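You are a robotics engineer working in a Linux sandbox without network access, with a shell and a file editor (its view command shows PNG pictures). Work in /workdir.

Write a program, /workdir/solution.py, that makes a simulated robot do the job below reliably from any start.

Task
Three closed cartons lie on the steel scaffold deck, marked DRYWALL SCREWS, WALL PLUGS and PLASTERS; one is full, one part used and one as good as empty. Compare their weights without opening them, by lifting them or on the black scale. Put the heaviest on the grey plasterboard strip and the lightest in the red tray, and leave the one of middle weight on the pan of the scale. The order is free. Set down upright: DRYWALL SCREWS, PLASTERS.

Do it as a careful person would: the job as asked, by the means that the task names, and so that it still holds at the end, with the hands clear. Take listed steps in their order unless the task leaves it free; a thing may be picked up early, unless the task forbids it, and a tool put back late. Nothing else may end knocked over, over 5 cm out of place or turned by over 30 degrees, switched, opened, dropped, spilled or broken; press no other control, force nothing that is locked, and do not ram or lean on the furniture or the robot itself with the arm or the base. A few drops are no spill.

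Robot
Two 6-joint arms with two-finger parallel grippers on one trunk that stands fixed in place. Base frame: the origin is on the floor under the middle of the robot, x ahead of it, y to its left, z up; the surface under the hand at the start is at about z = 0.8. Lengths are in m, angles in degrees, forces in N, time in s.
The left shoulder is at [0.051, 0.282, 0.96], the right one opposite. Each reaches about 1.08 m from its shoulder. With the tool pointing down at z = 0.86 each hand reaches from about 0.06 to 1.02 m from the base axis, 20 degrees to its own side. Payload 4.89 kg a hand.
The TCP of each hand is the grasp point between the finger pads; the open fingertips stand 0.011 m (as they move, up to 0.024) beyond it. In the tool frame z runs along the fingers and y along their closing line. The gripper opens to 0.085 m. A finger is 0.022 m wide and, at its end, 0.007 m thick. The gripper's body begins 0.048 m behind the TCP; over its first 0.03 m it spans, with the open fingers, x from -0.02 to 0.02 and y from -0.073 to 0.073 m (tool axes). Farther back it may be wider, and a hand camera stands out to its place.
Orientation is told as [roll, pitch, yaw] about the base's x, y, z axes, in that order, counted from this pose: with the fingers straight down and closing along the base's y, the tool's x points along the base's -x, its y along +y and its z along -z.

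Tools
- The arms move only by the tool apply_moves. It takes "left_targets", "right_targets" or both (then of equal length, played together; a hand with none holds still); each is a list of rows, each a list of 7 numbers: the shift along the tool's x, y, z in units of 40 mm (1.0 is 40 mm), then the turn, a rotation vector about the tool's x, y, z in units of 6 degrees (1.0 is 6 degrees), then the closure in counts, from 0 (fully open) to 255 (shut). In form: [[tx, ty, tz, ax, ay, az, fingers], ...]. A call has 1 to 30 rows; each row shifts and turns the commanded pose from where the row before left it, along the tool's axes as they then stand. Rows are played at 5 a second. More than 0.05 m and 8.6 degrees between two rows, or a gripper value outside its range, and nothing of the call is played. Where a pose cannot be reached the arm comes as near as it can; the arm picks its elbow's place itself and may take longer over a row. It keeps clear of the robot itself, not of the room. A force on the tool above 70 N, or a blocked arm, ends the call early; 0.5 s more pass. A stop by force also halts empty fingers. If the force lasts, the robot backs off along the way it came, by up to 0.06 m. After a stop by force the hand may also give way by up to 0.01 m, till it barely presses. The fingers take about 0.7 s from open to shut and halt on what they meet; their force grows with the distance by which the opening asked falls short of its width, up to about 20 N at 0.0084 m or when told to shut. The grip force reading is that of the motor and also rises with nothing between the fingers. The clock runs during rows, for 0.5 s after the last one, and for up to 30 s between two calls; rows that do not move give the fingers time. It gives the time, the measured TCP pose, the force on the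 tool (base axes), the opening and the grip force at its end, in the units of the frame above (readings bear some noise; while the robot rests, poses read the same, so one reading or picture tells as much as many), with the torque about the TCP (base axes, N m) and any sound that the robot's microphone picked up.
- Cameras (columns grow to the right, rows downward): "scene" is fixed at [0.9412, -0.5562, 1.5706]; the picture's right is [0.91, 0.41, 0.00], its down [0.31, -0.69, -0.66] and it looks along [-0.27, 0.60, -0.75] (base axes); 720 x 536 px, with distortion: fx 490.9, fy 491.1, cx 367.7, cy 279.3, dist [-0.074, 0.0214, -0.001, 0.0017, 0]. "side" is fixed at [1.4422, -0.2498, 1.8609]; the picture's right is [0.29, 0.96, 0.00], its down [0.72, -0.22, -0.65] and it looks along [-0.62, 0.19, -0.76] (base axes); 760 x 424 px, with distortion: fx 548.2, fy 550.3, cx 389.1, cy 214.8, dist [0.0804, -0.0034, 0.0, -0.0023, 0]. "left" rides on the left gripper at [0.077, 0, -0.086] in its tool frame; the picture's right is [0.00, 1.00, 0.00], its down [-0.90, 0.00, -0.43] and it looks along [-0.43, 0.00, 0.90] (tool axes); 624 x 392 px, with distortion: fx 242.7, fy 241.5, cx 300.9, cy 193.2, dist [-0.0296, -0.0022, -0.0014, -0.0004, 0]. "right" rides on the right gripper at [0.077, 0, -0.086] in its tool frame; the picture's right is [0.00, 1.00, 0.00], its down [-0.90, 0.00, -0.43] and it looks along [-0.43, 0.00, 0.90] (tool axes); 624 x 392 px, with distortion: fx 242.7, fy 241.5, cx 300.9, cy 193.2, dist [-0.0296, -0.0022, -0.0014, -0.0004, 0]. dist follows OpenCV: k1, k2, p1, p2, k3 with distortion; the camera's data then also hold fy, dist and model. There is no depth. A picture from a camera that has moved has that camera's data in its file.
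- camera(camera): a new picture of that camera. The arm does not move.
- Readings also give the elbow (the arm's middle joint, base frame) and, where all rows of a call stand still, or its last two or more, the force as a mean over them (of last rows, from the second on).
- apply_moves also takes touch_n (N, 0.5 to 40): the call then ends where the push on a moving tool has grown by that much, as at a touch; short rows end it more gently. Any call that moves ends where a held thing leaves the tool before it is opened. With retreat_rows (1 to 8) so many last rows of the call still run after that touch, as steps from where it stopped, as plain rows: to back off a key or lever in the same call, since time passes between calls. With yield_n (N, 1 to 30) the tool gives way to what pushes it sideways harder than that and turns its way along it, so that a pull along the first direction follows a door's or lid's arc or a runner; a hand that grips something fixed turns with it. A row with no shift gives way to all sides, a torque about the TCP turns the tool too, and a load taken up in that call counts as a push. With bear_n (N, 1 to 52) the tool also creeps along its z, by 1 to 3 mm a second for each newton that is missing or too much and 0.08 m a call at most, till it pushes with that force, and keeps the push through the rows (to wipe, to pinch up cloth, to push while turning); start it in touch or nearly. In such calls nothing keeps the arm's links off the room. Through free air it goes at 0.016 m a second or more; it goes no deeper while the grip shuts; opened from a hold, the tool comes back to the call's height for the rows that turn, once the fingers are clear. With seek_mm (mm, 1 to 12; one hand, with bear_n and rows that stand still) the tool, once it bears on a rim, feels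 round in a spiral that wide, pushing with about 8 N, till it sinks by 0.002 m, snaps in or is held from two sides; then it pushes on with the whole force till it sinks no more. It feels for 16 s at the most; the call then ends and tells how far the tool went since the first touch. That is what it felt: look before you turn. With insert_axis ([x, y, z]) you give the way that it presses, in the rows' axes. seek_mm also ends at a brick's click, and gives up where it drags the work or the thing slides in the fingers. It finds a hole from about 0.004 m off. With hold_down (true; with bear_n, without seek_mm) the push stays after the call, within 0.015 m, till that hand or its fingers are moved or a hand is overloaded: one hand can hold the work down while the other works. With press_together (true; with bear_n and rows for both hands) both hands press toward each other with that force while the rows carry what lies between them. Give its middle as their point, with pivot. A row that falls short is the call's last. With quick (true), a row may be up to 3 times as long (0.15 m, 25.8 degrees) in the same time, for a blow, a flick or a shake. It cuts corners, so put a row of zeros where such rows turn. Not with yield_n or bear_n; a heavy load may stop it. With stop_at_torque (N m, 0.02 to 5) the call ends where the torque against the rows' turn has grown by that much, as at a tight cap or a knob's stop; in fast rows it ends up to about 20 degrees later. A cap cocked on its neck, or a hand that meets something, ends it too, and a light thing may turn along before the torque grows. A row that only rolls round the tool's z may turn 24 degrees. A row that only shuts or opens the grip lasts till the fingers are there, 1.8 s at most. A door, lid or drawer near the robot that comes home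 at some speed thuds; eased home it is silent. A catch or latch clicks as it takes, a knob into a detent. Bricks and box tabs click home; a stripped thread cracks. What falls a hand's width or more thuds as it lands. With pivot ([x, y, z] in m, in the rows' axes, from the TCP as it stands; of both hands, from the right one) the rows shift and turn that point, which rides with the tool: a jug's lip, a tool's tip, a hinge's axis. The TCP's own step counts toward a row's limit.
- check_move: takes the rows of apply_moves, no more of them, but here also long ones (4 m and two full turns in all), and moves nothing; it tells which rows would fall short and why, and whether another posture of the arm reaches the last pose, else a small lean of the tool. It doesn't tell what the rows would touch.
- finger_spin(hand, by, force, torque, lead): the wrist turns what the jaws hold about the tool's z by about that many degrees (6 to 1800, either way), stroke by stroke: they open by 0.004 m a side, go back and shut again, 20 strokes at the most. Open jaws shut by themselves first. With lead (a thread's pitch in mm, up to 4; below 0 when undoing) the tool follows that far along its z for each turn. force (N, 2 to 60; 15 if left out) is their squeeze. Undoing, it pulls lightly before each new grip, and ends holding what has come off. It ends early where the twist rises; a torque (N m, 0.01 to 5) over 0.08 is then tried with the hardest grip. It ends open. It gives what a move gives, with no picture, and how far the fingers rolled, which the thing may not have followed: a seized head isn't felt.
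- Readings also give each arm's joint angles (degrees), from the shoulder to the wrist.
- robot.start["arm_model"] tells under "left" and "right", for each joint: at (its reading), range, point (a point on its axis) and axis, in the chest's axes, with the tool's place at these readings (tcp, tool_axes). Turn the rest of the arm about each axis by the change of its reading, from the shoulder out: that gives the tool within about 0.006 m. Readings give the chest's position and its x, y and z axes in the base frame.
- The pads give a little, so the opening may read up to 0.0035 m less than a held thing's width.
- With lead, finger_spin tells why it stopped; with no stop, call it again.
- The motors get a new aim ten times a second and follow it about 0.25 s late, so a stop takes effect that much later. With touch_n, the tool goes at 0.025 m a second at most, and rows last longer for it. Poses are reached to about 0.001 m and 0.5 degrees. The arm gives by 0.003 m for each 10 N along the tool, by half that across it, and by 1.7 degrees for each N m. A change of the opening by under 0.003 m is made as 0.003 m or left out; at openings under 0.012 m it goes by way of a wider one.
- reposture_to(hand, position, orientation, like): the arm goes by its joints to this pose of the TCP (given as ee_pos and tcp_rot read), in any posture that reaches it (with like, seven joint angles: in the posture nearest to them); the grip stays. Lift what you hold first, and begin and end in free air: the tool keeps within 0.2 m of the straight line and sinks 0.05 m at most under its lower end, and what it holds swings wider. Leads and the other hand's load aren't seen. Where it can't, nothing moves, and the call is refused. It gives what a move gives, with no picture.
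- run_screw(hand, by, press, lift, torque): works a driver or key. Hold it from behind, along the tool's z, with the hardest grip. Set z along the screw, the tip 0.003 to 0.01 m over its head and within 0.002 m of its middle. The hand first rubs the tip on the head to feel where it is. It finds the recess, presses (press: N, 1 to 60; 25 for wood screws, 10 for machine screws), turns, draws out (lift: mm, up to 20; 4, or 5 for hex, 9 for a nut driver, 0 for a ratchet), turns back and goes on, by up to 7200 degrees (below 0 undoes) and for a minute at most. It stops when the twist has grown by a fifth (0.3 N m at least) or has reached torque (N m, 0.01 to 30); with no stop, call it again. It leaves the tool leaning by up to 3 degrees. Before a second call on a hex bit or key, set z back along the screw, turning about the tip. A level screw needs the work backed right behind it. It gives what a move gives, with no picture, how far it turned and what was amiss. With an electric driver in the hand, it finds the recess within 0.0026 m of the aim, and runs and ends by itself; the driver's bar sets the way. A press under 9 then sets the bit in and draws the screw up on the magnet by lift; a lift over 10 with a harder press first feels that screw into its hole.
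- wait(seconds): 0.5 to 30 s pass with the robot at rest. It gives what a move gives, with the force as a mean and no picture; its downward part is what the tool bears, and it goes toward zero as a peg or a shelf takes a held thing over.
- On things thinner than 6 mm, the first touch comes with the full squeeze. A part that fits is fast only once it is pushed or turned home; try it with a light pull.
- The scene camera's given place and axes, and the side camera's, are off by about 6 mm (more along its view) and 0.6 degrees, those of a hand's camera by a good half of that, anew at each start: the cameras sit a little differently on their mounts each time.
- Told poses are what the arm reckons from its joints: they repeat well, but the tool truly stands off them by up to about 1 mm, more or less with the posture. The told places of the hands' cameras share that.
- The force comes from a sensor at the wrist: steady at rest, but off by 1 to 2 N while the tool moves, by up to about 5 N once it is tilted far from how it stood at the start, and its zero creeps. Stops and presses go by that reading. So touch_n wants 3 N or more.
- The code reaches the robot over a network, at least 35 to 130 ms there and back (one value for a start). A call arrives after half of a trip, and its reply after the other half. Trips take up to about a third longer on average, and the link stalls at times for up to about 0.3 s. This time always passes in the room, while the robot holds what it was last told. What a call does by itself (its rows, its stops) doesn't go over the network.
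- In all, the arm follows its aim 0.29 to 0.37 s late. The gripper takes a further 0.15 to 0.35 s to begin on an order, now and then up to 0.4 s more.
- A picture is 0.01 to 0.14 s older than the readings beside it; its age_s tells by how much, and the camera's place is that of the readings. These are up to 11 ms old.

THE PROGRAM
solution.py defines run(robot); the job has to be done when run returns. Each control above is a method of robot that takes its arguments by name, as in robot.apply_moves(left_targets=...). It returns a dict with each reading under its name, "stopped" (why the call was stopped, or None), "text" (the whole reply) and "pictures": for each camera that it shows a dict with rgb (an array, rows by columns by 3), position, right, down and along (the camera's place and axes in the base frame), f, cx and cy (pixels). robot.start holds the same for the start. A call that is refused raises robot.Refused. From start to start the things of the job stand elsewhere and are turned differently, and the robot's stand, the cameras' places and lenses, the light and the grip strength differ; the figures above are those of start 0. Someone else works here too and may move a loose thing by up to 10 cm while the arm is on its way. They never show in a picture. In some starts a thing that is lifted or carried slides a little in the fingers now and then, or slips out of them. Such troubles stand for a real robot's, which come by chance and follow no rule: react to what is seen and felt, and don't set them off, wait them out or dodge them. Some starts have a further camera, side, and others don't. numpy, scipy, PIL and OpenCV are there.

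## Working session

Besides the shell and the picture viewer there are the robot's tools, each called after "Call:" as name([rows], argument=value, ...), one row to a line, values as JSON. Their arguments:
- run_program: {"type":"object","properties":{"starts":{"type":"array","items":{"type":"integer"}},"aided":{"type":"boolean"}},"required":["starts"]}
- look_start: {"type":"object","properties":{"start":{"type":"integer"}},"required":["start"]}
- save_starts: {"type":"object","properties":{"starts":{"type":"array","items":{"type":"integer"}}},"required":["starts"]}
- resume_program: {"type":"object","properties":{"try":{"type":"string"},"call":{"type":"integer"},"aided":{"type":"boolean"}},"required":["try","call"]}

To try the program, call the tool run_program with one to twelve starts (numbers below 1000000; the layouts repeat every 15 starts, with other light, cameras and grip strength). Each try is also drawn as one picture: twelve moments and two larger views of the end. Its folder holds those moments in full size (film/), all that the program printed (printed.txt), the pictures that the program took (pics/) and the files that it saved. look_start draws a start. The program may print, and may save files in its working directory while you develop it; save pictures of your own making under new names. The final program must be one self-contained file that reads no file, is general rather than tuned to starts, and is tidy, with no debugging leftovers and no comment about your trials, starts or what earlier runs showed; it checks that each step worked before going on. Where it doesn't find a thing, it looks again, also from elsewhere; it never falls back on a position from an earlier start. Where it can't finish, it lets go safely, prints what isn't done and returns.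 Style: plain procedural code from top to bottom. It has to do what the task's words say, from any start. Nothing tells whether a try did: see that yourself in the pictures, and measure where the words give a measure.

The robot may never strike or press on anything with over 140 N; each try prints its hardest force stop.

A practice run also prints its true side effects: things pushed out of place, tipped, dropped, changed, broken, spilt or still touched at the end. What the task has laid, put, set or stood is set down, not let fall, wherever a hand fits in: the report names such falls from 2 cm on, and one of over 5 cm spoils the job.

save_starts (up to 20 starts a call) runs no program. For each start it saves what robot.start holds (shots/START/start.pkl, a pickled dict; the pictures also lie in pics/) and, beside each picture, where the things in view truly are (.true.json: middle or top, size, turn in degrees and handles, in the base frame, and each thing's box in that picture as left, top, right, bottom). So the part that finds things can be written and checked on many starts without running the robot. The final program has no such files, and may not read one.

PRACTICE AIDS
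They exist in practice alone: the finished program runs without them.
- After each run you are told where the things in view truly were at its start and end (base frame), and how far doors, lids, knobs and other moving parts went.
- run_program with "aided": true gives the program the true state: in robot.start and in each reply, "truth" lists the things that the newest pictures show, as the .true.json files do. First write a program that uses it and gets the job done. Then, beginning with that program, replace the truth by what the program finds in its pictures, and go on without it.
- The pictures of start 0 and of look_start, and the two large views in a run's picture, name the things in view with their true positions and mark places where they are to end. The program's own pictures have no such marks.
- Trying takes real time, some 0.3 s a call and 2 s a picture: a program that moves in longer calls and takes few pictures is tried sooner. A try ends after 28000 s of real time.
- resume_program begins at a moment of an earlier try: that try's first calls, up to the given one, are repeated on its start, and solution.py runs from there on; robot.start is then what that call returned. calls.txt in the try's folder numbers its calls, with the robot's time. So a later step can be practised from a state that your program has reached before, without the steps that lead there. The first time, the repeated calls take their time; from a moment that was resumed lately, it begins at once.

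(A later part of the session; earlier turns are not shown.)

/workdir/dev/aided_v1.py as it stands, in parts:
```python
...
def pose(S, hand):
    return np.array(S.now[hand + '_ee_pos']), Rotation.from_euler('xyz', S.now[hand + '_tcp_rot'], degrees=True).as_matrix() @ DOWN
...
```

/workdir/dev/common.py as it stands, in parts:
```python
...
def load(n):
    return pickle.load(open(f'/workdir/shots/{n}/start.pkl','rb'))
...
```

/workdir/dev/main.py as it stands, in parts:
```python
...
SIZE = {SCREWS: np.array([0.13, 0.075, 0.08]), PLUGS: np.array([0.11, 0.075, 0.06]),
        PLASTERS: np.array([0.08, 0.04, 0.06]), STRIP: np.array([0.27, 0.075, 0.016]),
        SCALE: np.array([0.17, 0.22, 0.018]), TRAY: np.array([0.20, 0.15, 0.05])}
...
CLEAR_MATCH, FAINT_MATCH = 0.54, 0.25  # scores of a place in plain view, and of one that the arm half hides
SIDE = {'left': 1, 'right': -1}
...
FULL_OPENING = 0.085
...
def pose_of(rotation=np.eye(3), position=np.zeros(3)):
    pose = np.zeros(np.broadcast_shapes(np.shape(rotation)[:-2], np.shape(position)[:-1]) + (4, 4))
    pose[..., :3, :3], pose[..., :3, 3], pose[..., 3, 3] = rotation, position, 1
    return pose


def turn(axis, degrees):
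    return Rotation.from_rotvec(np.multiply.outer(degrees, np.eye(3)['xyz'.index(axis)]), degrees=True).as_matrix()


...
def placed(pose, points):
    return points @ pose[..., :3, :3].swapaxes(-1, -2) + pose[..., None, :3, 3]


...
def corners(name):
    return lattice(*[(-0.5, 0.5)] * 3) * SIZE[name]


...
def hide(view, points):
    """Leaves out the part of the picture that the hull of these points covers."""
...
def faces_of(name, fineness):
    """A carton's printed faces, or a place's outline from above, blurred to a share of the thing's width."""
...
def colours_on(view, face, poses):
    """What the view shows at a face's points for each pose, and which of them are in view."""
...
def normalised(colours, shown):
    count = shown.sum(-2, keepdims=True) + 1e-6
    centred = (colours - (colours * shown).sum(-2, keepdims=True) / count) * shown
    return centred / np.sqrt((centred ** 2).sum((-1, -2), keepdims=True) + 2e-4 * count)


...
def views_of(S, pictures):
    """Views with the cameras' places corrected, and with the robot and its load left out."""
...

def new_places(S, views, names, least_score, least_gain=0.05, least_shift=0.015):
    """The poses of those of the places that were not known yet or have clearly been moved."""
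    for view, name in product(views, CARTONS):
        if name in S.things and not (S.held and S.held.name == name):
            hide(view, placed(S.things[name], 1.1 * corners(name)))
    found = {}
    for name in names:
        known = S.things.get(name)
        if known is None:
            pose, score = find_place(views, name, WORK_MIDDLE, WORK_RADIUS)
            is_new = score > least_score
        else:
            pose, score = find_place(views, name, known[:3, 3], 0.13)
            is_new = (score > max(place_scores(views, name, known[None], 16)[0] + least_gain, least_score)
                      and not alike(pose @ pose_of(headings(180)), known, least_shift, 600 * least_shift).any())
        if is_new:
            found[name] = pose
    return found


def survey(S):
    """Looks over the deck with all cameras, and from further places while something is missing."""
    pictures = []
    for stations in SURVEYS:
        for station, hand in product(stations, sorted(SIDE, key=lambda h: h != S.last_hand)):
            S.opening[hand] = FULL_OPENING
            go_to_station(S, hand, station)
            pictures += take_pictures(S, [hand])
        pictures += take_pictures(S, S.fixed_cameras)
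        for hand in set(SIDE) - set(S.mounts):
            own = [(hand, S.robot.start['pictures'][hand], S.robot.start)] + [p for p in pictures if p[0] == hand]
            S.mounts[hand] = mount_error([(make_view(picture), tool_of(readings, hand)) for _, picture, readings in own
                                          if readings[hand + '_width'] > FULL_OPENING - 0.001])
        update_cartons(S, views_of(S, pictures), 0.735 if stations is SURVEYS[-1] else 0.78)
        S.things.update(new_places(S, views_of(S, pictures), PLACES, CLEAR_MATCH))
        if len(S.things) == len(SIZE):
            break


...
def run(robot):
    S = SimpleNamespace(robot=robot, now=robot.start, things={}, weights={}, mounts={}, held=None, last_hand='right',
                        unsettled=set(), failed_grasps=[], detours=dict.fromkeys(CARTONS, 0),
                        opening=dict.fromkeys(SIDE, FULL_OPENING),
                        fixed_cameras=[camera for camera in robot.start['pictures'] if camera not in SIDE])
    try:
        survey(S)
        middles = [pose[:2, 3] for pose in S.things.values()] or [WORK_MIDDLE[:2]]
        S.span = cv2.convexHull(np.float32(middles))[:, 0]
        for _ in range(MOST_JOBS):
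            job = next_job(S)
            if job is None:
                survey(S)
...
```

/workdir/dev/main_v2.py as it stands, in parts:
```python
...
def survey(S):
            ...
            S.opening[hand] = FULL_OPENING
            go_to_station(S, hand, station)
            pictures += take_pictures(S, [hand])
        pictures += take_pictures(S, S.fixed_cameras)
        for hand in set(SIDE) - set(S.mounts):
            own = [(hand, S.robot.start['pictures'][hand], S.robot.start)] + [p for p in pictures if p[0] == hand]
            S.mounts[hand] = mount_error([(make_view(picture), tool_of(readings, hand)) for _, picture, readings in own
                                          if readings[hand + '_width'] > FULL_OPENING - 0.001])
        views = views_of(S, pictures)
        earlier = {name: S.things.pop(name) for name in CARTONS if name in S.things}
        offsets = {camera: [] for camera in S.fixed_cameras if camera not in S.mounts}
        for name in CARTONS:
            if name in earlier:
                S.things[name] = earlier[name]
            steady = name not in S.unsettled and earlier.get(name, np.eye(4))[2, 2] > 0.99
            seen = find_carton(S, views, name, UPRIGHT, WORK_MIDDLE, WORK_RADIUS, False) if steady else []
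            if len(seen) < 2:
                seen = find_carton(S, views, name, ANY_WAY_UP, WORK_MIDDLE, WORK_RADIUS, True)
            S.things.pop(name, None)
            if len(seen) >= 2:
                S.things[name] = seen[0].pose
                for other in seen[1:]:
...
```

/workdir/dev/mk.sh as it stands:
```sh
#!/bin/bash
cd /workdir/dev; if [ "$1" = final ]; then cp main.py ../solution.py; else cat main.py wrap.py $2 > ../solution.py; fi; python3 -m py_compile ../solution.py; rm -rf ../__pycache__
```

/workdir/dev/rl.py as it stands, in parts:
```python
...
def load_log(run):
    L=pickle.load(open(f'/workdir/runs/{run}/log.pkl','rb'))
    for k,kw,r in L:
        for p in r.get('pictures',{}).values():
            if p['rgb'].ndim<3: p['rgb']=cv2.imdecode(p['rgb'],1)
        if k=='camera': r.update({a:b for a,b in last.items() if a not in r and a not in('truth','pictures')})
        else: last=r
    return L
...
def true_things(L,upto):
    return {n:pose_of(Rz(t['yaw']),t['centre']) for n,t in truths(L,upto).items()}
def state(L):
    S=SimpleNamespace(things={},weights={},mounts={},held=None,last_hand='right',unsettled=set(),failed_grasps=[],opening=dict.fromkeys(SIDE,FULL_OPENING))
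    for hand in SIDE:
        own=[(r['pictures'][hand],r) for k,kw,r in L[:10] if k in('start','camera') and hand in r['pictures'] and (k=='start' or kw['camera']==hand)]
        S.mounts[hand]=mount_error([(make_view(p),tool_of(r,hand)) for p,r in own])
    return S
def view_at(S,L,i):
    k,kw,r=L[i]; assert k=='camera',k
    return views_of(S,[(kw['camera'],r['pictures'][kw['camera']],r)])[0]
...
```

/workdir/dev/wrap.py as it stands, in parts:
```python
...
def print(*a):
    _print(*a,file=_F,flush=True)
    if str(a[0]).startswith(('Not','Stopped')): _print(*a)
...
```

```bash
cd /workdir/dev; cat wrap.py; cat rl.py; cat m2.py; cat t22.py
```

```text
# ---- development wrapper
import pickle, time as _time
_NAME={SCREWS:'drywall screw box',PLUGS:'wall plug box',PLASTERS:'plaster box',STRIP:'plasterboard strip',SCALE:'bench scale',TRAY:'reject tray'}
_F=open('trace.txt','w'); _print=print
def print(*a):
    _print(*a,file=_F,flush=True)
    if str(a[0]).startswith(('Not','Stopped')): _print(*a)
_CAP=480; _T={}; _S=[None]; _LOG=[]; _N=[0]
def _note(r,what):
    for t in r.get('truth',[]) or []:
        for n,k in _NAME.items():
            if t['name']==k:
                old=_T.get(n); S=_S[0]
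                if old and not (S and S.held and S.held.name==n) and (np.linalg.norm(np.subtract(old['centre'],t['centre']))>.004 or abs((old['yaw']-t['yaw']+180)%360-180)>3):
                    print('   !! moved',n,old['centre'],old['yaw'],'->',t['centre'],t['yaw'],t['tilt'],what)
                _T[n]=t
class _Proxy:
    def __init__(s,robot):
        s._r=robot; s.start=robot.start; s.Refused=robot.Refused
        if len(s.start.get('pictures') or {})<3:
            s.start=dict(robot.wait(seconds=0.5)); s.start['pictures']={}; s.start['truth']=[]
            for c in ('scene','side','left','right'):
                try: r=robot.camera(camera=c); s.start['pictures'][c]=r['pictures'][c]; s.start['truth']+=r.get('truth',[]) or []
                except robot.Refused: pass
        _LOG.append(('start',{},s.start)); _note(s.start,'start')
    def __getattr__(s,k):
        def f(**kw):
            if _N[0]==_CAP: _N[0]+=1; raise RuntimeError('call cap')
            r=getattr(s._r,k)(**kw); _LOG.append((k,kw,r)); _N[0]+=1; _note(r,k)
            if k!='camera':
                S=_S[0]; h='left' if 'left_targets' in kw else 'right' if 'right_targets' in kw else S.last_hand; ex=''
                if S and S.held and S.held.name in _T:
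                    t=_T[S.held.name]; tool=tool_of(r,S.held.hand); c=tool@np.linalg.inv(S.held.grasp)
                    ex='held %s tilt %s'%(np.round(1000*tool[:3,:3].T@(np.array(t['centre'])-c[:3,3])),t['tilt'])
                import sys; fr=sys._getframe(1); names=[]
                while fr and len(names)<3: names.append(fr.f_code.co_name); fr=fr.f_back
                print(' ',_N[0],r['time_s'],h[0],'<'.join(n for n in names if n[0]!='_'),r[h+'_ee_pos'],r[h+'_tcp_rot'],'F',r[h+'_ft_force'],'w',r[h+'_width'],r[h+'_grasp_force'],ex,(r['stopped'] or '')[:70],[l[:150] for l in r['text'].split('\n') if ':' not in l or 'sound' in l or 'short' in l or 'reach' in l] or '')
            return r
        return f
def _err(S,names):
    out=[]
    for n in names:
        if n not in S.things: out.append(n[:6]+' MISSING')
        elif n in _T:
            p=S.things[n]; t=_T[n]; per=180 if n in (STRIP,TRAY) else 360
            out.append('%s %s y%.1f t%.0f/%s'%(n[:6],np.round(1000*(p[:3,3]-t['centre']),1),(np.degrees(np.arctan2(p[1,0],p[0,0]))-t['yaw']+per/2)%per-per/2,np.degrees(np.arccos(np.clip(p[2,2],-1,1))),t['tilt']))
        else: out.append('%s at %s up %s'%(n[:6],np.round(S.things[n][:3,3],3),np.round(S.things[n][2,:3],2)))
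    return ' | '.join(out)
def _wrap(name,after):
    f=globals()[name]
    def _g(S,*a,**k):
        _S[0]=S; t0=_time.process_time(); r=f(S,*a,**k); m=after(S,r,*a)
        if m: print(name.upper(),m,'%.1fs'%(_time.process_time()-t0))
        return r
    globals()[name]=_g
_wrap('survey',lambda S,r:_err(S,SIZE))
_wrap('look_closely',lambda S,r,h,n:'%s %s'%(r,_err(S,[n]+[c for c in CARTONS if c!=n])))
_wrap('new_places',lambda S,r,v,names,*a:'MOVED %s'%{k:np.round(p[:2,3],3) for k,p in r.items()} if r and all(k in S.things for k in r) else '')
_wrap('next_job',lambda S,j:'None' if j is None else '%s %s -> %s goal %s tool %s cost %.2f grasp %s room %.4f'%(j.name,j.hand,j.place,np.round(j.goal[:3,3],3),np.round(angles_of(j.goal@j.grasp)),j.cost,np.round(j.grasp[:3,3],3),gripper_room(S,j.name,S.things[j.name]@j.grasp,j.opening)))
_wrap('lower',lambda S,r,h,t:'%s %.4f'%(r,tool_of(S.now,h)[2,3]-t[2,3]))
_wrap('approach',lambda S,r,*a:'' if r else 'False')
_wrap('take_hold',lambda S,r,*a:'' if r else 'False')
_wrap('set_down',lambda S,r,*a:'' if r else 'False')
_wrap('put_back',lambda S,r,*a:'' if r else 'False')
_wrap('lift_and_weigh',lambda S,r,j:'%s weighs %.1f'%(j.name[:6],S.weights[j.name]) if r else 'False')
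_run=run
def run(robot):
    try: _run(_Proxy(robot))
    finally:
        if type(robot).__name__!='Replay':
            for k,kw,r in _LOG:
                for p in r.get('pictures',{}).values(): p['rgb']=cv2.imencode('.png',np.asarray(p['rgb']))[1]
            pickle.dump([(k,kw,dict(r)) for k,kw,r in _LOG],open('log.pkl','wb'))
"""offline access to a run's log"""
import pickle, cv2, numpy as np
from common import Rz
from main import *
NAME={SCREWS:'drywall screw box',PLUGS:'wall plug box',PLASTERS:'plaster box',STRIP:'plasterboard strip',SCALE:'bench scale',TRAY:'reject tray'}
np.set_printoptions(precision=3,suppress=True,linewidth=200)
def load_log(run):
    L=pickle.load(open(f'/workdir/runs/{run}/log.pkl','rb'))
    for k,kw,r in L:
        for p in r.get('pictures',{}).values():
            if p['rgb'].ndim<3: p['rgb']=cv2.imdecode(p['rgb'],1)
        if k=='camera': r.update({a:b for a,b in last.items() if a not in r and a not in('truth','pictures')})
        else: last=r
    return L
def truths(L,upto):
    T={}
    for k,kw,r in L[:upto+1]:
        for t in r.get('truth',[]) or []:
            for n,v in NAME.items():
                if t['name']==v: T[n]=t
    return T
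def true_things(L,upto):
    return {n:pose_of(Rz(t['yaw']),t['centre']) for n,t in truths(L,upto).items()}
def state(L):
    S=SimpleNamespace(things={},weights={},mounts={},held=None,last_hand='right',unsettled=set(),failed_grasps=[],opening=dict.fromkeys(SIDE,FULL_OPENING))
    for hand in SIDE:
        own=[(r['pictures'][hand],r) for k,kw,r in L[:10] if k in('start','camera') and hand in r['pictures'] and (k=='start' or kw['camera']==hand)]
        S.mounts[hand]=mount_error([(make_view(p),tool_of(r,hand)) for p,r in own])
    return S
def view_at(S,L,i):
    k,kw,r=L[i]; assert k=='camera',k
    return views_of(S,[(kw['camera'],r['pictures'][kw['camera']],r)])[0]
def tilt(p): return np.degrees(np.arccos(np.clip(p[2,2],-1,1)))
import sys,cv2,numpy as np,json
tiles=[]
for a in sys.argv[1:]:
    run,n=a.split(':'); f=f'../runs/{run}/pics/{n}.png'
    im=cv2.resize(cv2.imread(f),(440,280),interpolation=cv2.INTER_AREA); cv2.putText(im,run[-3:]+' '+n,(4,16),0,.55,(0,255,255),2); tiles.append(im)
while len(tiles)%3: tiles.append(0*tiles[0])
cv2.imwrite('a.jpg',np.vstack([np.hstack(tiles[k:k+3]) for k in range(0,len(tiles),3)]))
from t21 import *
import glob,os,sys
runs=sorted(os.path.basename(d) for d in glob.glob('../runs/0[12][0369]_start*') if os.path.isdir(d+'/pics') and not d.endswith(('013_start111','013_start114','013_start118')))
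for run in runs[int(sys.argv[1])::2]:
    ns=sorted((os.path.basename(f)[:-4] for f in glob.glob(f'../runs/{run}/pics/*.png')),key=lambda n:int(n.split('_')[0])); ns=[n for n in ns if not n.startswith('000')]
    k=6 if any('side' in n for n in ns) else 5
    S=SimpleNamespace(things={},weights={},mounts={},held=None,unsettled=set())
    first=[pic(run,n) for n in ns[:k]]; last=[pic(run,n) for n in ns[-k:]]
    for h in SIDE: S.mounts[h]=mount_error([(make_view(p),tool_of(r,h)) for c,p,r in first if c==h])
    out=run[4:]+' %d'%k; sc={}
    for pics in (first,last):
        update_cartons(S,views_of(S,pics),.78); views=views_of(S,pics); new_places(S,views,[]); out+=' |'
        for n in PLACES:
            if pics is first: S.things[n],sc[n]=find_place(views,n,WORK_MIDDLE,WORK_RADIUS)
            known=S.things[n]; s=place_scores(views,n,known[None],16)[0]
            ax=np.arange(-.5,.5,.02) if pics is first else np.arange(-.13,.13,.02)
            mid=lattice(ax[np.abs(ax)<.34],ax,[known[2,3]])+(*(WORK_MIDDLE if pics is first else known[:3,3])[:2],0)
            mid=mid[np.linalg.norm(mid-known[:3,3],axis=1)>.09]
            poses=pose_of(turn('z',np.arange(0,180,15))[:,None],mid).reshape(-1,4,4)
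            g=poses[np.argsort(-place_scores(views,n,poses,6))[:12:3]]
            f=[refine(views,n,p,(0,1,5),(8,16)) for p in g]; f=[p for p in f if np.linalg.norm(p[:3,3]-known[:3,3])>.06]
            out+=' %.2f/%.2f'%(s,place_scores(views,n,np.array(f),16).max() if f else 0)
    print(out,flush=True)
```

```bash
cd /workdir/runs/021_start115; ls pics | grep png | tr '\n' ' '; grep -n "SURVEY" trace.txt | cut -c1-330
```

```text
000_left.png 000_right.png 000_scene.png 000_side.png 002_right.png 004_left.png 007_right.png 009_left.png 010_scene.png 014_right.png 017_right.png 036_right.png 040_right.png 043_right.png 061_right.png 066_right.png 068_right.png 087_right.png 090_right.png 093_right.png 110_scene.png 111_right.png 117_right.png 120_right.png 122_right.png 139_scene.png 140_right.png 146_right.png 149_right.png 151_right.png 166_scene.png 167_right.png 169_scene.png 170_right.png 172_scene.png 173_right.png 178_right.png 182_right.png 184_left.png 186_right.png 188_left.png 189_scene.png 5:SURVEY DRYWAL [-0.8 -0.3  0. ] y-0.1 t0/0 | WALL P [ 0.3 -1.2  0. ] y0.4 t0/0 | PLASTE [-2.1 -1.1  0. ] y-0.5 t0/0 | plaste [-0.6 -0.7 -2. ] y1.9 t0/1 | scale [1. 0. 0.] y0.2 t0/0 | red tr [ 0.4 -2.4  0. ] y0.7 t0/0 10.5s
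161:SURVEY DRYWAL [-0.6  0.7  0. ] y1.0 t0/1 | WALL P [-0.4 -1.8  0. ] y-0.3 t0/0 | PLASTE [-0.8 -1.2  1. ] y-0.4 t0/0 | plaste [-0.6 -0.7 -2. ] y1.9 t0/1 | scale [-2.9 47.2  0. ] y-85.2 t0/0 | red tr [ 0.4 -2.4  0. ] y0.7 t0/0 6.6s
```

```bash
cd /workdir/dev; python3 m2.py 021_start115:010_scene 021_start115:166_scene 021_start115:167_right 021_start115:169_scene 021_start115:170_right 021_start115:189_scene 021_start115:184_left 021_start115:188_left 021_start115:178_right
```

```text
(no output)
```

View /workdir/dev/a.jpg

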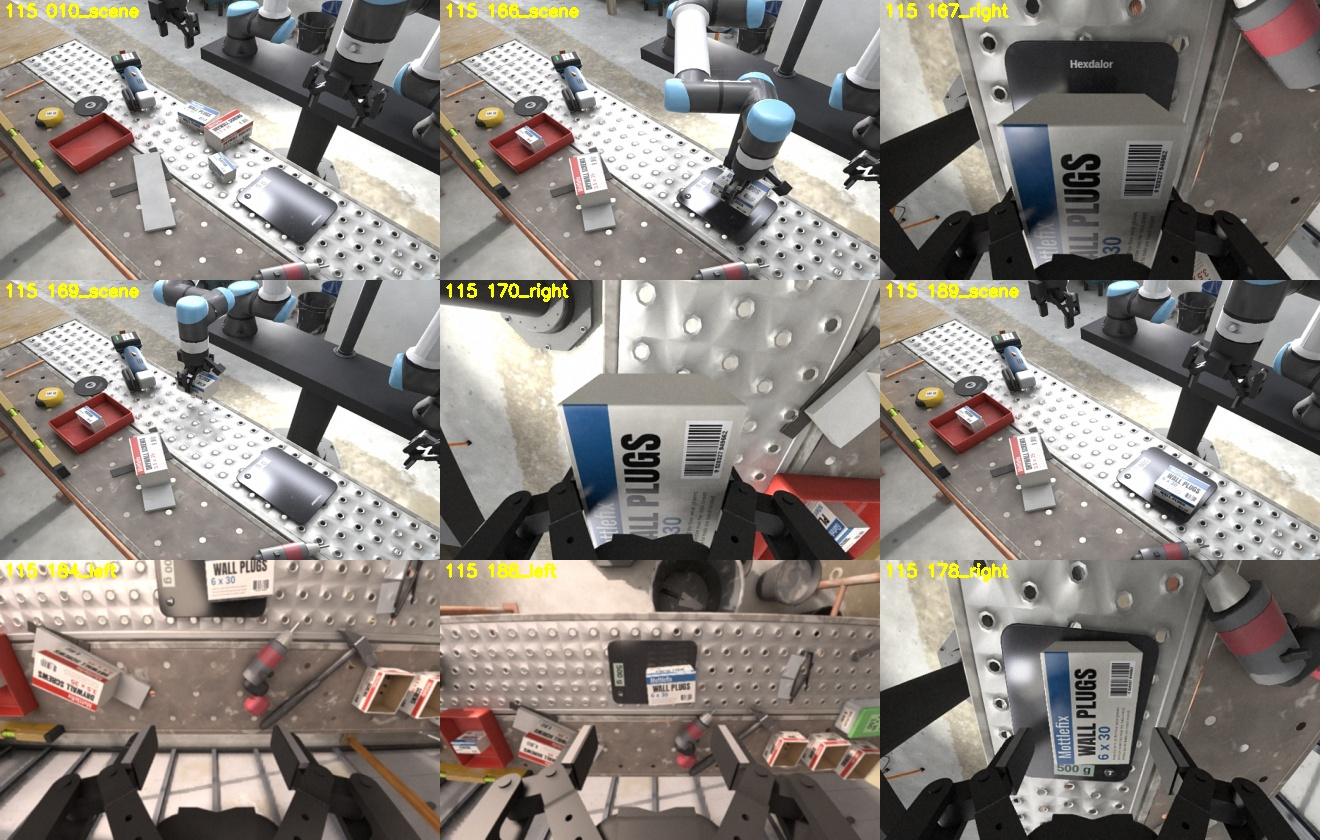

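```bash
cd /workdir/runs; grep -H "!! moved \(scale\|red tray\|plasterboard\)" */trace.txt | cut -c1-170 | awk -F: '{c[$1]++; if (c[$1]<=2) print}' | head -40; echo; grep -l "NEW_PLACES MOVED" */trace.txt; ls -d */ | wc -l; ls */log.pkl | wc -l; cat ../dev/scen.py | head -80; cat ../dev/noside.py; cat ../dev/t21.py | head -30
```

```text
009_start53/trace.txt:   !! moved plasterboard strip [0.772, 0.03, 0.81] -123.0 -> [0.766, 0.035, 0.81] -123.0 1 apply_moves
011_start50/trace.txt:   !! moved plasterboard strip [0.823, 0.028, 0.81] -122.0 -> [0.897, 0.003, 0.81] -95.0 1 apply_moves
011_start50/trace.txt:   !! moved plasterboard strip [0.897, 0.003, 0.81] -95.0 -> [0.93, 0.004, 0.81] -82.0 1 apply_moves
011_start53/trace.txt:   !! moved plasterboard strip [0.773, 0.029, 0.81] -122.0 -> [0.766, 0.031, 0.81] -122.0 1 apply_moves
011_start53/trace.txt:   !! moved plasterboard strip [0.765, 0.032, 0.81] -122.0 -> [0.749, 0.048, 0.81] -125.0 1 apply_moves
014_start111/trace.txt:   !! moved red tray [0.88, -0.34, 0.825] 0.0 -> [0.886, -0.351, 0.825] 2.0 0 apply_moves
014_start111/trace.txt:   !! moved red tray [0.886, -0.351, 0.825] 2.0 -> [0.884, -0.346, 0.825] 1.0 0 apply_moves

009_start50/trace.txt
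009_start53/trace.txt
011_start50/trace.txt
011_start53/trace.txt
011_start62/trace.txt
021_start115/trace.txt
105
56

# ---- scenarios (practice only): leave a carton tipped or leaning, then let the program recover
import os,re
_SIG={0: [0.676, -0.043], 1: [0.64, 0.02], 2: [0.489, 0.012], 3: [0.613, 0.02], 4: [0.609, -0.078], 5: [0.558, 0.021], 6: [0.68, -0.061], 7: [0.678, 0.023], 8: [0.514, 0.026], 9: [0.566, -0.026], 10: [0.526, -0.067], 11: [0.624, -0.051], 12: [0.603, -0.026], 13: [0.615, -0.007], 14: [0.591, 0.01]}
_next=next_job; _done=[False]
def _scenario(S):
    name,kind=_SCEN[min(_SIG,key=lambda n:np.linalg.norm(np.subtract(_SIG[n],_T[SCREWS]['centre'][:2])))]
    job=plan(S,name,(S.things[name][None],np.zeros(1)))
    while not approach(S,job): job=plan(S,name,(S.things[name][None],np.zeros(1)))
    assert take_hold(S,job) and lift_and_weigh(S,job); S.weights.pop(name,None)
    p=S.things[name]; h=job.hand
    if kind[0]=='roll':
        goal=shifted(p@pose_of(turn('x',kind[1])),(0,0,0.035))
    elif kind[0]=='on':
        _,other,dx,dy,yaw=kind
        goal=S.things[other]@pose_of(turn('z',yaw),(dx,dy,SIZE[other][2]/2+SIZE[name][2]/2))
        if not within_reach(h,goal@job.grasp): goal=goal@pose_of(turn('z',180))
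    elif kind[0]=='tip':
        _,other,dx,dy,dz,roll=kind
        goal=pose_of(p[:3,:3]@turn('x',roll),S.things[other][:3,3]+(dx,dy,dz))
        if not within_reach(h,goal@job.grasp): goal=pose_of(p[:3,:3]@turn('x',-roll),goal[:3,3])
    travel(S,h,goal@job.grasp)
    if kind[0]!='on': move(S,h,goal@job.grasp,0.01,touch=4)
    else: lower(S,h,goal@job.grasp)
    S.unsettled.add(name); let_go(S,h,FULL_OPENING); print('SCENARIO set',name,kind); survey(S)
def next_job(S):
    if not _done[0]:
        _done[0]=True; _scenario(S)
    return _next(S)
_SCEN={5:(SCREWS,('roll',52)),11:(SCREWS,('roll',-52)),3:(PLUGS,('on',SCALE,-0.10,0.02,90)),8:(SCREWS,('on',STRIP,0,-0.052,0)),
       0:(PLASTERS,('on',TRAY,0.0,0.085,90)),7:(PLUGS,('on',SCREWS,0.0,0.0,0))}
_SCEN.update({2:(PLASTERS,('tip',TRAY,0,0,0.05,50)),7:(PLUGS,('roll',56)),12:(PLASTERS,('tip',STRIP,-0.04,0.0,0.08,45))})

# ---- practice only: behave as if there were no side camera
_init=_Proxy.__init__
def _noside(s,robot):
    _init(s,robot); s.start=dict(s.start); s.start['pictures']={k:v for k,v in s.start['pictures'].items() if k!='side'}
_Proxy.__init__=_noside
"""place scores in a survey of an unaided run; arm readings borrowed from a logged survey at the same stations"""
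from rl import *
import json
L=load_log('019_start129'); ref=[(L[i][1]['camera'],L[i][2]) for i in range(1,12) if L[i][0]=='camera']
def pic(run,n):
    p=json.load(open(f'../runs/{run}/pics/{n}.json')); p['rgb']=cv2.imread(f'../runs/{run}/pics/{n}.png')[...,::-1]; c=n.split('_')[1]
    if c in SIDE: r=min([r for k,r in ref if k==c],key=lambda r:np.linalg.norm(np.subtract(r['pictures'][c]['position'],p['position'])))
    else: r=ref[-1][1]
    return (c,p,r)
if __name__=='__main__':
    run='020_start144'
    S=SimpleNamespace(things={},weights={},mounts={},held=None,unsettled=set())
    first=[pic(run,n) for n in '002_right 005_left 007_right 010_left 011_scene 012_side'.split()]
    for h in SIDE: S.mounts[h]=mount_error([(make_view(p),tool_of(r,h)) for c,p,r in first if c==h])
    for names in (None,'143_left 146_right 148_left 150_right 151_scene 152_side','270_right 272_left 274_right 276_left 277_scene 278_side'):
        pics=first if names is None else [pic(run,n) for n in names.split()]
        update_cartons(S,views_of(S,pics),.78); views=views_of(S,pics); found=new_places(S,views,PLACES,CLEAR_MATCH)
        for n in PLACES:
            known=S.things.get(n); pose,score=find_place(views,n,*((WORK_MIDDLE,WORK_RADIUS) if known is None else (known[:3,3],.13)))
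            print(n,'best',pose[:2,3],'%.2f'%score,'known','' if known is None else '%.2f'%place_scores(views,n,known[None],16)[0],'NEW' if n in found else '',
              [('%.2f/%.2f'%tuple(x[0] for x in correlation(v,faces_of(n,16)[0],(pose if known is None else known)[None]))) for v in views])
        if names is None: S.things.update(found)
```

```bash
cd /workdir/dev; cat > t23.py <<'E'
"""likeness of a place's outline between two pictures of a fixed camera: unmoved, and as if moved"""
from rl import *
import glob,os,sys
runs=sorted(os.path.basename(os.path.dirname(f)) for f in glob.glob('../runs/0[12][169]_start*/log.pkl'))
runs=[r for r in runs if r[:3] in('016','019','021')]
rng=np.random.default_rng(0); out=[]
def like(view,old,name,pose,pose2):
    face=faces_of(name,16)[0]
    (new,shown),(was,ws)=colours_on(view,face,pose2[None]),colours_on(old,face,pose[None])
    shown=shown*ws
    return (normalised(new,shown)*normalised(was,shown)).sum(),shown.mean()
for run in runs[int(sys.argv[1])::2]:
    L=load_log(run); S=SimpleNamespace(mounts={},held=None); ref={}
    for i,(k,kw,r) in enumerate(L):
        if k=='camera' and kw['camera'] not in SIDE:
            v=view_at(S,L,i); T=true_things(L,i)
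            for n in CARTONS:
                if n in T: hide(v,placed(T[n],1.15*corners(n)))
            c=kw['camera']
            if c not in ref: ref[c]=v; continue
            for n in PLACES:
                a,sh=like(v,ref[c],n,T[n],T[n]); row=[a,sh]
                for d in (.02,.035,.06):
                    for ang in (0,90):
                        row.append(like(v,ref[c],n,T[n],T[n]@pose_of(position=turn('z',ang+180*rng.integers(2))@(d,0,0)))[0])
                out.append((run,i,c,n,row))
pickle.dump(out,open(f'o23_{sys.argv[1]}.pkl','wb'))
E
(python3 t23.py 0 & python3 t23.py 1; wait); python3 - <<'E'
import pickle,numpy as np
np.set_printoptions(precision=2,suppress=True,linewidth=200)
o=pickle.load(open('/workdir/dev/o23_0.pkl','rb'))+pickle.load(open('/workdir/dev/o23_1.pkl','rb'))
for n in ('plasterboard strip','scale','red tray'):
    A=np.array([r[4] for r in o if r[3]==n]); print(n,len(A),'share pct',np.percentile(A[:,1],[0,2,10,50]))
    A=A[A[:,1]>.15]
    for j,l in [(0,'same'),(2,'2x'),(3,'2y'),(4,'3.5x'),(5,'3.5y'),(6,'6x'),(7,'6y')]: print('  ',l,np.percentile(A[:,j],[0,2,10,50,90,98,100]))
for r in o:
    if r[4][0]<.85 and r[4][1]>.15: print(r[:4],np.array(r[4][:2]))
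E
```

```text
plasterboard strip 186 share pct [0.   0.   0.29 0.4 ]
   same [0.6  0.68 0.79 0.9  0.98 1.   1.  ]
   2x [0.21 0.32 0.47 0.64 0.83 0.87 0.92]
   2y [0.06 0.16 0.31 0.49 0.63 0.69 0.72]
   3.5x [-0.05  0.13  0.3   0.52  0.71  0.8   0.85]
   3.5y [-0.22 -0.09  0.02  0.23  0.37  0.53  0.63]
   6x [0.02 0.13 0.31 0.5  0.73 0.78 0.8 ]
   6y [-0.44 -0.35 -0.19 -0.05  0.22  0.37  0.45]
scale 186 share pct [0.   0.   0.2  0.62]
   same [0.26 0.67 0.87 0.98 1.   1.   1.  ]
   2x [-0.14  0.37  0.49  0.67  0.8   0.87  0.89]
   2y [-0.06  0.37  0.52  0.73  0.83  0.9   0.94]
   3.5x [-0.41 -0.07  0.12  0.42  0.66  0.76  0.82]
   3.5y [-0.32  0.22  0.38  0.6   0.75  0.84  0.94]
   6x [-0.3  -0.16 -0.02  0.24  0.5   0.62  0.9 ]
   6y [-0.67 -0.04  0.19  0.45  0.66  0.72  0.83]
red tray 186 share pct [0.   0.   0.39 0.79]
   same [0.9  0.95 0.97 0.99 0.99 0.99 0.99]
   2x [-0.2   0.59  0.68  0.78  0.84  0.87  0.91]
   2y [0.56 0.57 0.65 0.75 0.86 0.9  0.94]
   3.5x [-0.14  0.38  0.45  0.63  0.73  0.77  0.81]
   3.5y [0.24 0.35 0.42 0.55 0.74 0.8  0.83]
   6x [-0.22  0.01  0.29  0.47  0.61  0.7   0.74]
   6y [0.12 0.17 0.27 0.4  0.62 0.68 0.76]
('016_start111', 105, 'scene', 'plasterboard strip') [0.72 0.63]
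('016_start111', 106, 'side', 'plasterboard strip') [0.8  0.32]
('016_start111', 131, 'scene', 'plasterboard strip') [0.81 0.47]
('016_start111', 158, 'scene', 'plasterboard strip') [0.81 0.47]
('016_start114', 116, 'scene', 'plasterboard strip') [0.79 0.53]
('016_start114', 141, 'scene', 'plasterboard strip') [0.84 0.45]
('016_start114', 189, 'scene', 'plasterboard strip') [0.84 0.45]
('019_start125', 92, 'scene', 'plasterboard strip') [0.76 0.45]
('019_start125', 118, 'scene', 'scale') [0.39 0.51]
('019_start127', 151, 'scene', 'scale') [0.78 0.57]
('019_start127', 205, 'scene', 'plasterboard strip') [0.65 0.49]
('019_start127', 205, 'scene', 'scale') [0.79 0.57]
('019_start127', 223, 'scene', 'plasterboard strip') [0.77 0.33]
('019_start129', 107, 'scene', 'plasterboard strip') [0.76 0.63]
('019_start129', 108, 'side', 'plasterboard strip') [0.71 0.48]
('019_start129', 108, 'side', 'scale') [0.8  0.99]
('019_start129', 132, 'scene', 'plasterboard strip') [0.84 0.46]
('019_start129', 181, 'scene', 'plasterboard strip') [0.84 0.46]
('019_start131', 87, 'scene', 'plasterboard strip') [0.79 0.39]
('019_start131', 139, 'scene', 'plasterboard strip') [0.83 0.42]
('019_start131', 161, 'scene', 'plasterboard strip') [0.79 0.42]
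('019_start131', 190, 'scene', 'plasterboard strip') [0.78 0.42]
('019_start131', 208, 'scene', 'plasterboard strip') [0.82 0.42]
('019_start133', 92, 'scene', 'plasterboard strip') [0.83 0.62]
('019_start133', 93, 'side', 'plasterboard strip') [0.75 0.59]
('019_start133', 163, 'side', 'plasterboard strip') [0.81 0.32]
('019_start133', 189, 'side', 'plasterboard strip') [0.82 0.32]
('019_start133', 206, 'side', 'plasterboard strip') [0.84 0.32]
('021_start115', 87, 'scene', 'plasterboard strip') [0.8  0.35]
('021_start145', 114, 'scene', 'plasterboard strip') [0.85 0.36]
('021_start145', 114, 'scene', 'scale') [0.81 0.51]
('016_start113', 92, 'side', 'plasterboard strip') [0.65 0.5 ]
('016_start113', 126, 'side', 'plasterboard strip') [0.81 0.33]
('016_start113', 144, 'side', 'plasterboard strip') [0.79 0.35]
('016_start113', 172, 'side', 'plasterboard strip') [0.81 0.35]
('016_start113', 172, 'side', 'scale') [0.67 0.55]
('016_start113', 190, 'side', 'plasterboard strip') [0.8  0.35]
('016_start113', 190, 'side', 'scale') [0.83 0.53]
('019_start124', 109, 'side', 'plasterboard strip') [0.83 0.49]
('019_start124', 135, 'side', 'scale') [0.83 0.46]
('019_start126', 88, 'side', 'plasterboard strip') [0.75 0.42]
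('019_start126', 140, 'side', 'scale') [0.59 0.57]
('019_start128', 86, 'scene', 'plasterboard strip') [0.78 0.46]
('019_start128', 112, 'scene', 'plasterboard strip') [0.83 0.29]
('019_start128', 195, 'scene', 'plasterboard strip') [0.84 0.29]
('019_start130', 89, 'side', 'plasterboard strip') [0.77 0.39]
('019_start130', 115, 'side', 'plasterboard strip') [0.85 0.32]
('019_start130', 157, 'side', 'plasterboard strip') [0.83 0.32]
('019_start130', 157, 'side', 'scale') [0.26 0.58]
('019_start130', 174, 'side', 'scale') [0.68 0.59]
('019_start132', 91, 'scene', 'plasterboard strip') [0.79 0.36]
('019_start132', 117, 'scene', 'scale') [0.67 0.51]
('019_start134', 87, 'side', 'scale') [0.84 1.  ]
('019_start134', 111, 'scene', 'plasterboard strip') [0.85 0.51]
('019_start134', 112, 'side', 'scale') [0.84 1.  ]
('019_start134', 137, 'scene', 'plasterboard strip') [0.82 0.39]
('019_start134', 137, 'scene', 'scale') [0.67 0.28]
('019_start134', 154, 'scene', 'plasterboard strip') [0.84 0.39]
('021_start144', 201, 'scene', 'plasterboard strip') [0.76 0.58]
('021_start144', 225, 'scene', 'plasterboard strip') [0.83 0.45]
('021_start144', 272, 'scene', 'plasterboard strip') [0.82 0.45]
('021_start147', 93, 'scene', 'plasterboard strip') [0.75 0.32]
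('021_start147', 118, 'scene', 'plasterboard strip') [0.81 0.37]
('021_start147', 144, 'scene', 'plasterboard strip') [0.8  0.37]
('021_start147', 160, 'scene', 'plasterboard strip') [0.83 0.37]
('021_start149', 130, 'scene', 'plasterboard strip') [0.77 0.45]
('021_start149', 156, 'scene', 'plasterboard strip') [0.6  0.35]
('021_start149', 172, 'scene', 'plasterboard strip') [0.62 0.35]
```

```bash
cd /workdir/dev; python3 - <<'E'
s=open('main.py').read()
s=s.replace('''def new_places(S, views, names, least_score, least_gain=0.05, least_shift=0.015):''','''def looks_unchanged(S, views, name):
    """Whether a fixed camera shows a place just as it did at first. Unlike the model, this allows for glare."""
    face, pose = faces_of(name, 16)[0], S.things[name][None]
    for view, first in product(views, S.first_views):
        if view.camera == first.camera:
            (now, shown_now), (then, shown_then) = colours_on(view, face, pose), colours_on(first, face, pose)
            shown = shown_now * shown_then
            if shown.mean() > 0.2 and (normalised(now, shown) * normalised(then, shown)).sum() > 0.82:
                return True
    return False


def new_places(S, views, names, least_score, least_gain=0.05, least_shift=0.015):''')
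s=s.replace('''            is_new = score > least_score
        else:
            pose, score''','''            is_new = score > least_score
        elif looks_unchanged(S, views, name):
            is_new = False
        else:
            pose, score''')
s=s.replace('''        S.things.update(new_places(S, views_of(S, pictures), PLACES, CLEAR_MATCH))
        if len(S.things) == len(SIZE):
            break
''','''        views = views_of(S, pictures)
        S.things.update(new_places(S, views, PLACES, CLEAR_MATCH))
        if len(S.things) == len(SIZE):
            break
    S.first_views = S.first_views or [view for view in views if view.camera in S.fixed_cameras]
''')
s=s.replace('''                        opening=dict.fromkeys(SIDE, FULL_OPENING),
''','''                        opening=dict.fromkeys(SIDE, FULL_OPENING), first_views=[],
''')
open('main.py','w').write(s)
E
diff main_v9.py main.py; grep -l Replay *.py
cat > t24.py <<'E'
from rl import *
import sys
for run in sys.argv[1:]:
    L=load_log(run); S=state(L); S.first_views=[]; print(run)
    cams=[i for i,(k,kw,r) in enumerate(L) if k=='camera']
    fixed=[i for i in cams if L[i][1]['camera'] not in SIDE]
    n0=sum(1 for i in fixed if i<14)
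    S.things=true_things(L,12); first=dict(S.things)
    S.first_views=[view_at(S,L,i) for i in fixed[:n0]]; new_places(S,S.first_views,[],0)
    for j in range(n0,len(fixed),n0):
        T=true_things(L,fixed[j]); S.things={**T,**{n:first[n] for n in PLACES}}
        views=[view_at(S,L,i) for i in fixed[j:j+n0]]; new_places(S,views,[],0)
        print(' ',fixed[j],[(n[:5],looks_unchanged(S,views,n),round(1000*np.linalg.norm(T[n][:3,3]-first[n][:3,3]))) for n in PLACES])
E
python3 t24.py 021_start115 011_start50 011_start53 021_start144
```

```text
710a711,722
> def looks_unchanged(S, views, name):
>     """Whether a fixed camera shows a place just as it did at first. Unlike the model, this allows for glare."""
>     face, pose = faces_of(name, 16)[0], S.things[name][None]
>     for view, first in product(views, S.first_views):
>         if view.camera == first.camera:
>             (now, shown_now), (then, shown_then) = colours_on(view, face, pose), colours_on(first, face, pose)
>             shown = shown_now * shown_then
>             if shown.mean() > 0.2 and (normalised(now, shown) * normalised(then, shown)).sum() > 0.82:
>                 return True
>     return False
> 
> 
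721a734,735
>         elif looks_unchanged(S, views, name):
>             is_new = False
745c759,760
<         S.things.update(new_places(S, views_of(S, pictures), PLACES, CLEAR_MATCH))
---
>         views = views_of(S, pictures)
>         S.things.update(new_places(S, views, PLACES, CLEAR_MATCH))
747a763
>     S.first_views = S.first_views or [view for view in views if view.camera in S.fixed_cameras]
1073c1089
<                         opening=dict.fromkeys(SIDE, FULL_OPENING),
---
>                         opening=dict.fromkeys(SIDE, FULL_OPENING), first_views=[],
wrap.py
021_start115
  87 [('plast', False, 0), ('scale', True, 0), ('red t', True, 0)]
  112 [('plast', True, 0), ('scale', True, 0), ('red t', True, 0)]
  136 [('plast', True, 0), ('scale', True, 0), ('red t', True, 0)]
  139 [('plast', True, 0), ('scale', True, 0), ('red t', True, 0)]
  142 [('plast', True, 0), ('scale', True, 0), ('red t', True, 0)]
  158 [('plast', True, 0), ('scale', True, 0), ('red t', True, 0)]
011_start50
  38 [('plast', True, 0), ('scale', True, 0), ('red t', True, 0)]
  76 [('plast', True, 0), ('scale', True, 0), ('red t', True, 0)]
  147 [('plast', True, 0), ('scale', True, 0), ('red t', True, 0)]
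  176 [('plast', False, 78), ('scale', True, 0), ('red t', True, 0)]
  194 [('plast', False, 110), ('scale', True, 0), ('red t', True, 0)]
  210 [('plast', False, 110), ('scale', True, 0), ('red t', True, 0)]
  224 [('plast', False, 110), ('scale', True, 0), ('red t', True, 0)]
  242 [('plast', False, 110), ('scale', True, 0), ('red t', True, 0)]
  261 [('plast', False, 110), ('scale', True, 0), ('red t', True, 0)]
  297 [('plast', False, 110), ('scale', True, 0), ('red t', True, 0)]
  326 [('plast', False, 110), ('scale', True, 0), ('red t', True, 0)]
  345 [('plast', False, 110), ('scale', True, 0), ('red t', True, 0)]
  383 [('plast', False, 110), ('scale', True, 0), ('red t', True, 0)]
  414 [('plast', False, 110), ('scale', True, 0), ('red t', True, 0)]
  445 [('plast', False, 110), ('scale', True, 0), ('red t', True, 0)]
  476 [('plast', False, 110), ('scale', True, 0), ('red t', True, 0)]
  506 [('plast', False, 110), ('scale', True, 0), ('red t', True, 0)]
  538 [('plast', False, 110), ('scale', True, 0), ('red t', True, 0)]
  569 [('plast', False, 110), ('scale', True, 0), ('red t', True, 0)]
  579 [('plast', False, 110), ('scale', True, 0), ('red t', True, 0)]
011_start53
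  41 [('plast', True, 0), ('scale', True, 0), ('red t', True, 0)]
  108 [('plast', True, 8), ('scale', True, 0), ('red t', True, 0)]
  136 [('plast', False, 31), ('scale', True, 0), ('red t', True, 0)]
  155 [('plast', False, 31), ('scale', True, 0), ('red t', True, 0)]
  159 [('plast', False, 31), ('scale', True, 0), ('red t', True, 0)]
  163 [('plast', False, 31), ('scale', True, 0), ('red t', True, 0)]
  167 [('plast', False, 31), ('scale', True, 0), ('red t', True, 0)]
  192 [('plast', False, 31), ('scale', True, 0), ('red t', True, 0)]
  229 [('plast', False, 31), ('scale', True, 0), ('red t', True, 0)]
  248 [('plast', False, 31), ('scale', True, 0), ('red t', True, 0)]
  264 [('plast', False, 31), ('scale', True, 0), ('red t', True, 0)]
021_start144
  100 [('plast', True, 0), ('scale', True, 0), ('red t', True, 0)]
  128 [('plast', True, 0), ('scale', True, 0), ('red t', True, 0)]
  155 [('plast', True, 0), ('scale', True, 0), ('red t', True, 0)]
  183 [('plast', True, 0), ('scale', True, 0), ('red t', True, 0)]
  201 [('plast', False, 0), ('scale', True, 0), ('red t', True, 0)]
  225 [('plast', False, 0), ('scale', True, 0), ('red t', True, 0)]
  272 [('plast', False, 0), ('scale', True, 0), ('red t', True, 0)]
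  288 [('plast', True, 0), ('scale', True, 0), ('red t', True, 0)]
```

```bash
cd /workdir/dev; cp main.py main_v10.py; ./mk.sh final; cmp main.py ../solution.py && echo same; awk 'length>120' ../solution.py | wc -l; python3 -m pyflakes ../solution.py 2>&1 | head; grep -n "open(\|truth\|pickle" ../solution.py
```

```text
same
0
python3.13: No module named pyflakes
```

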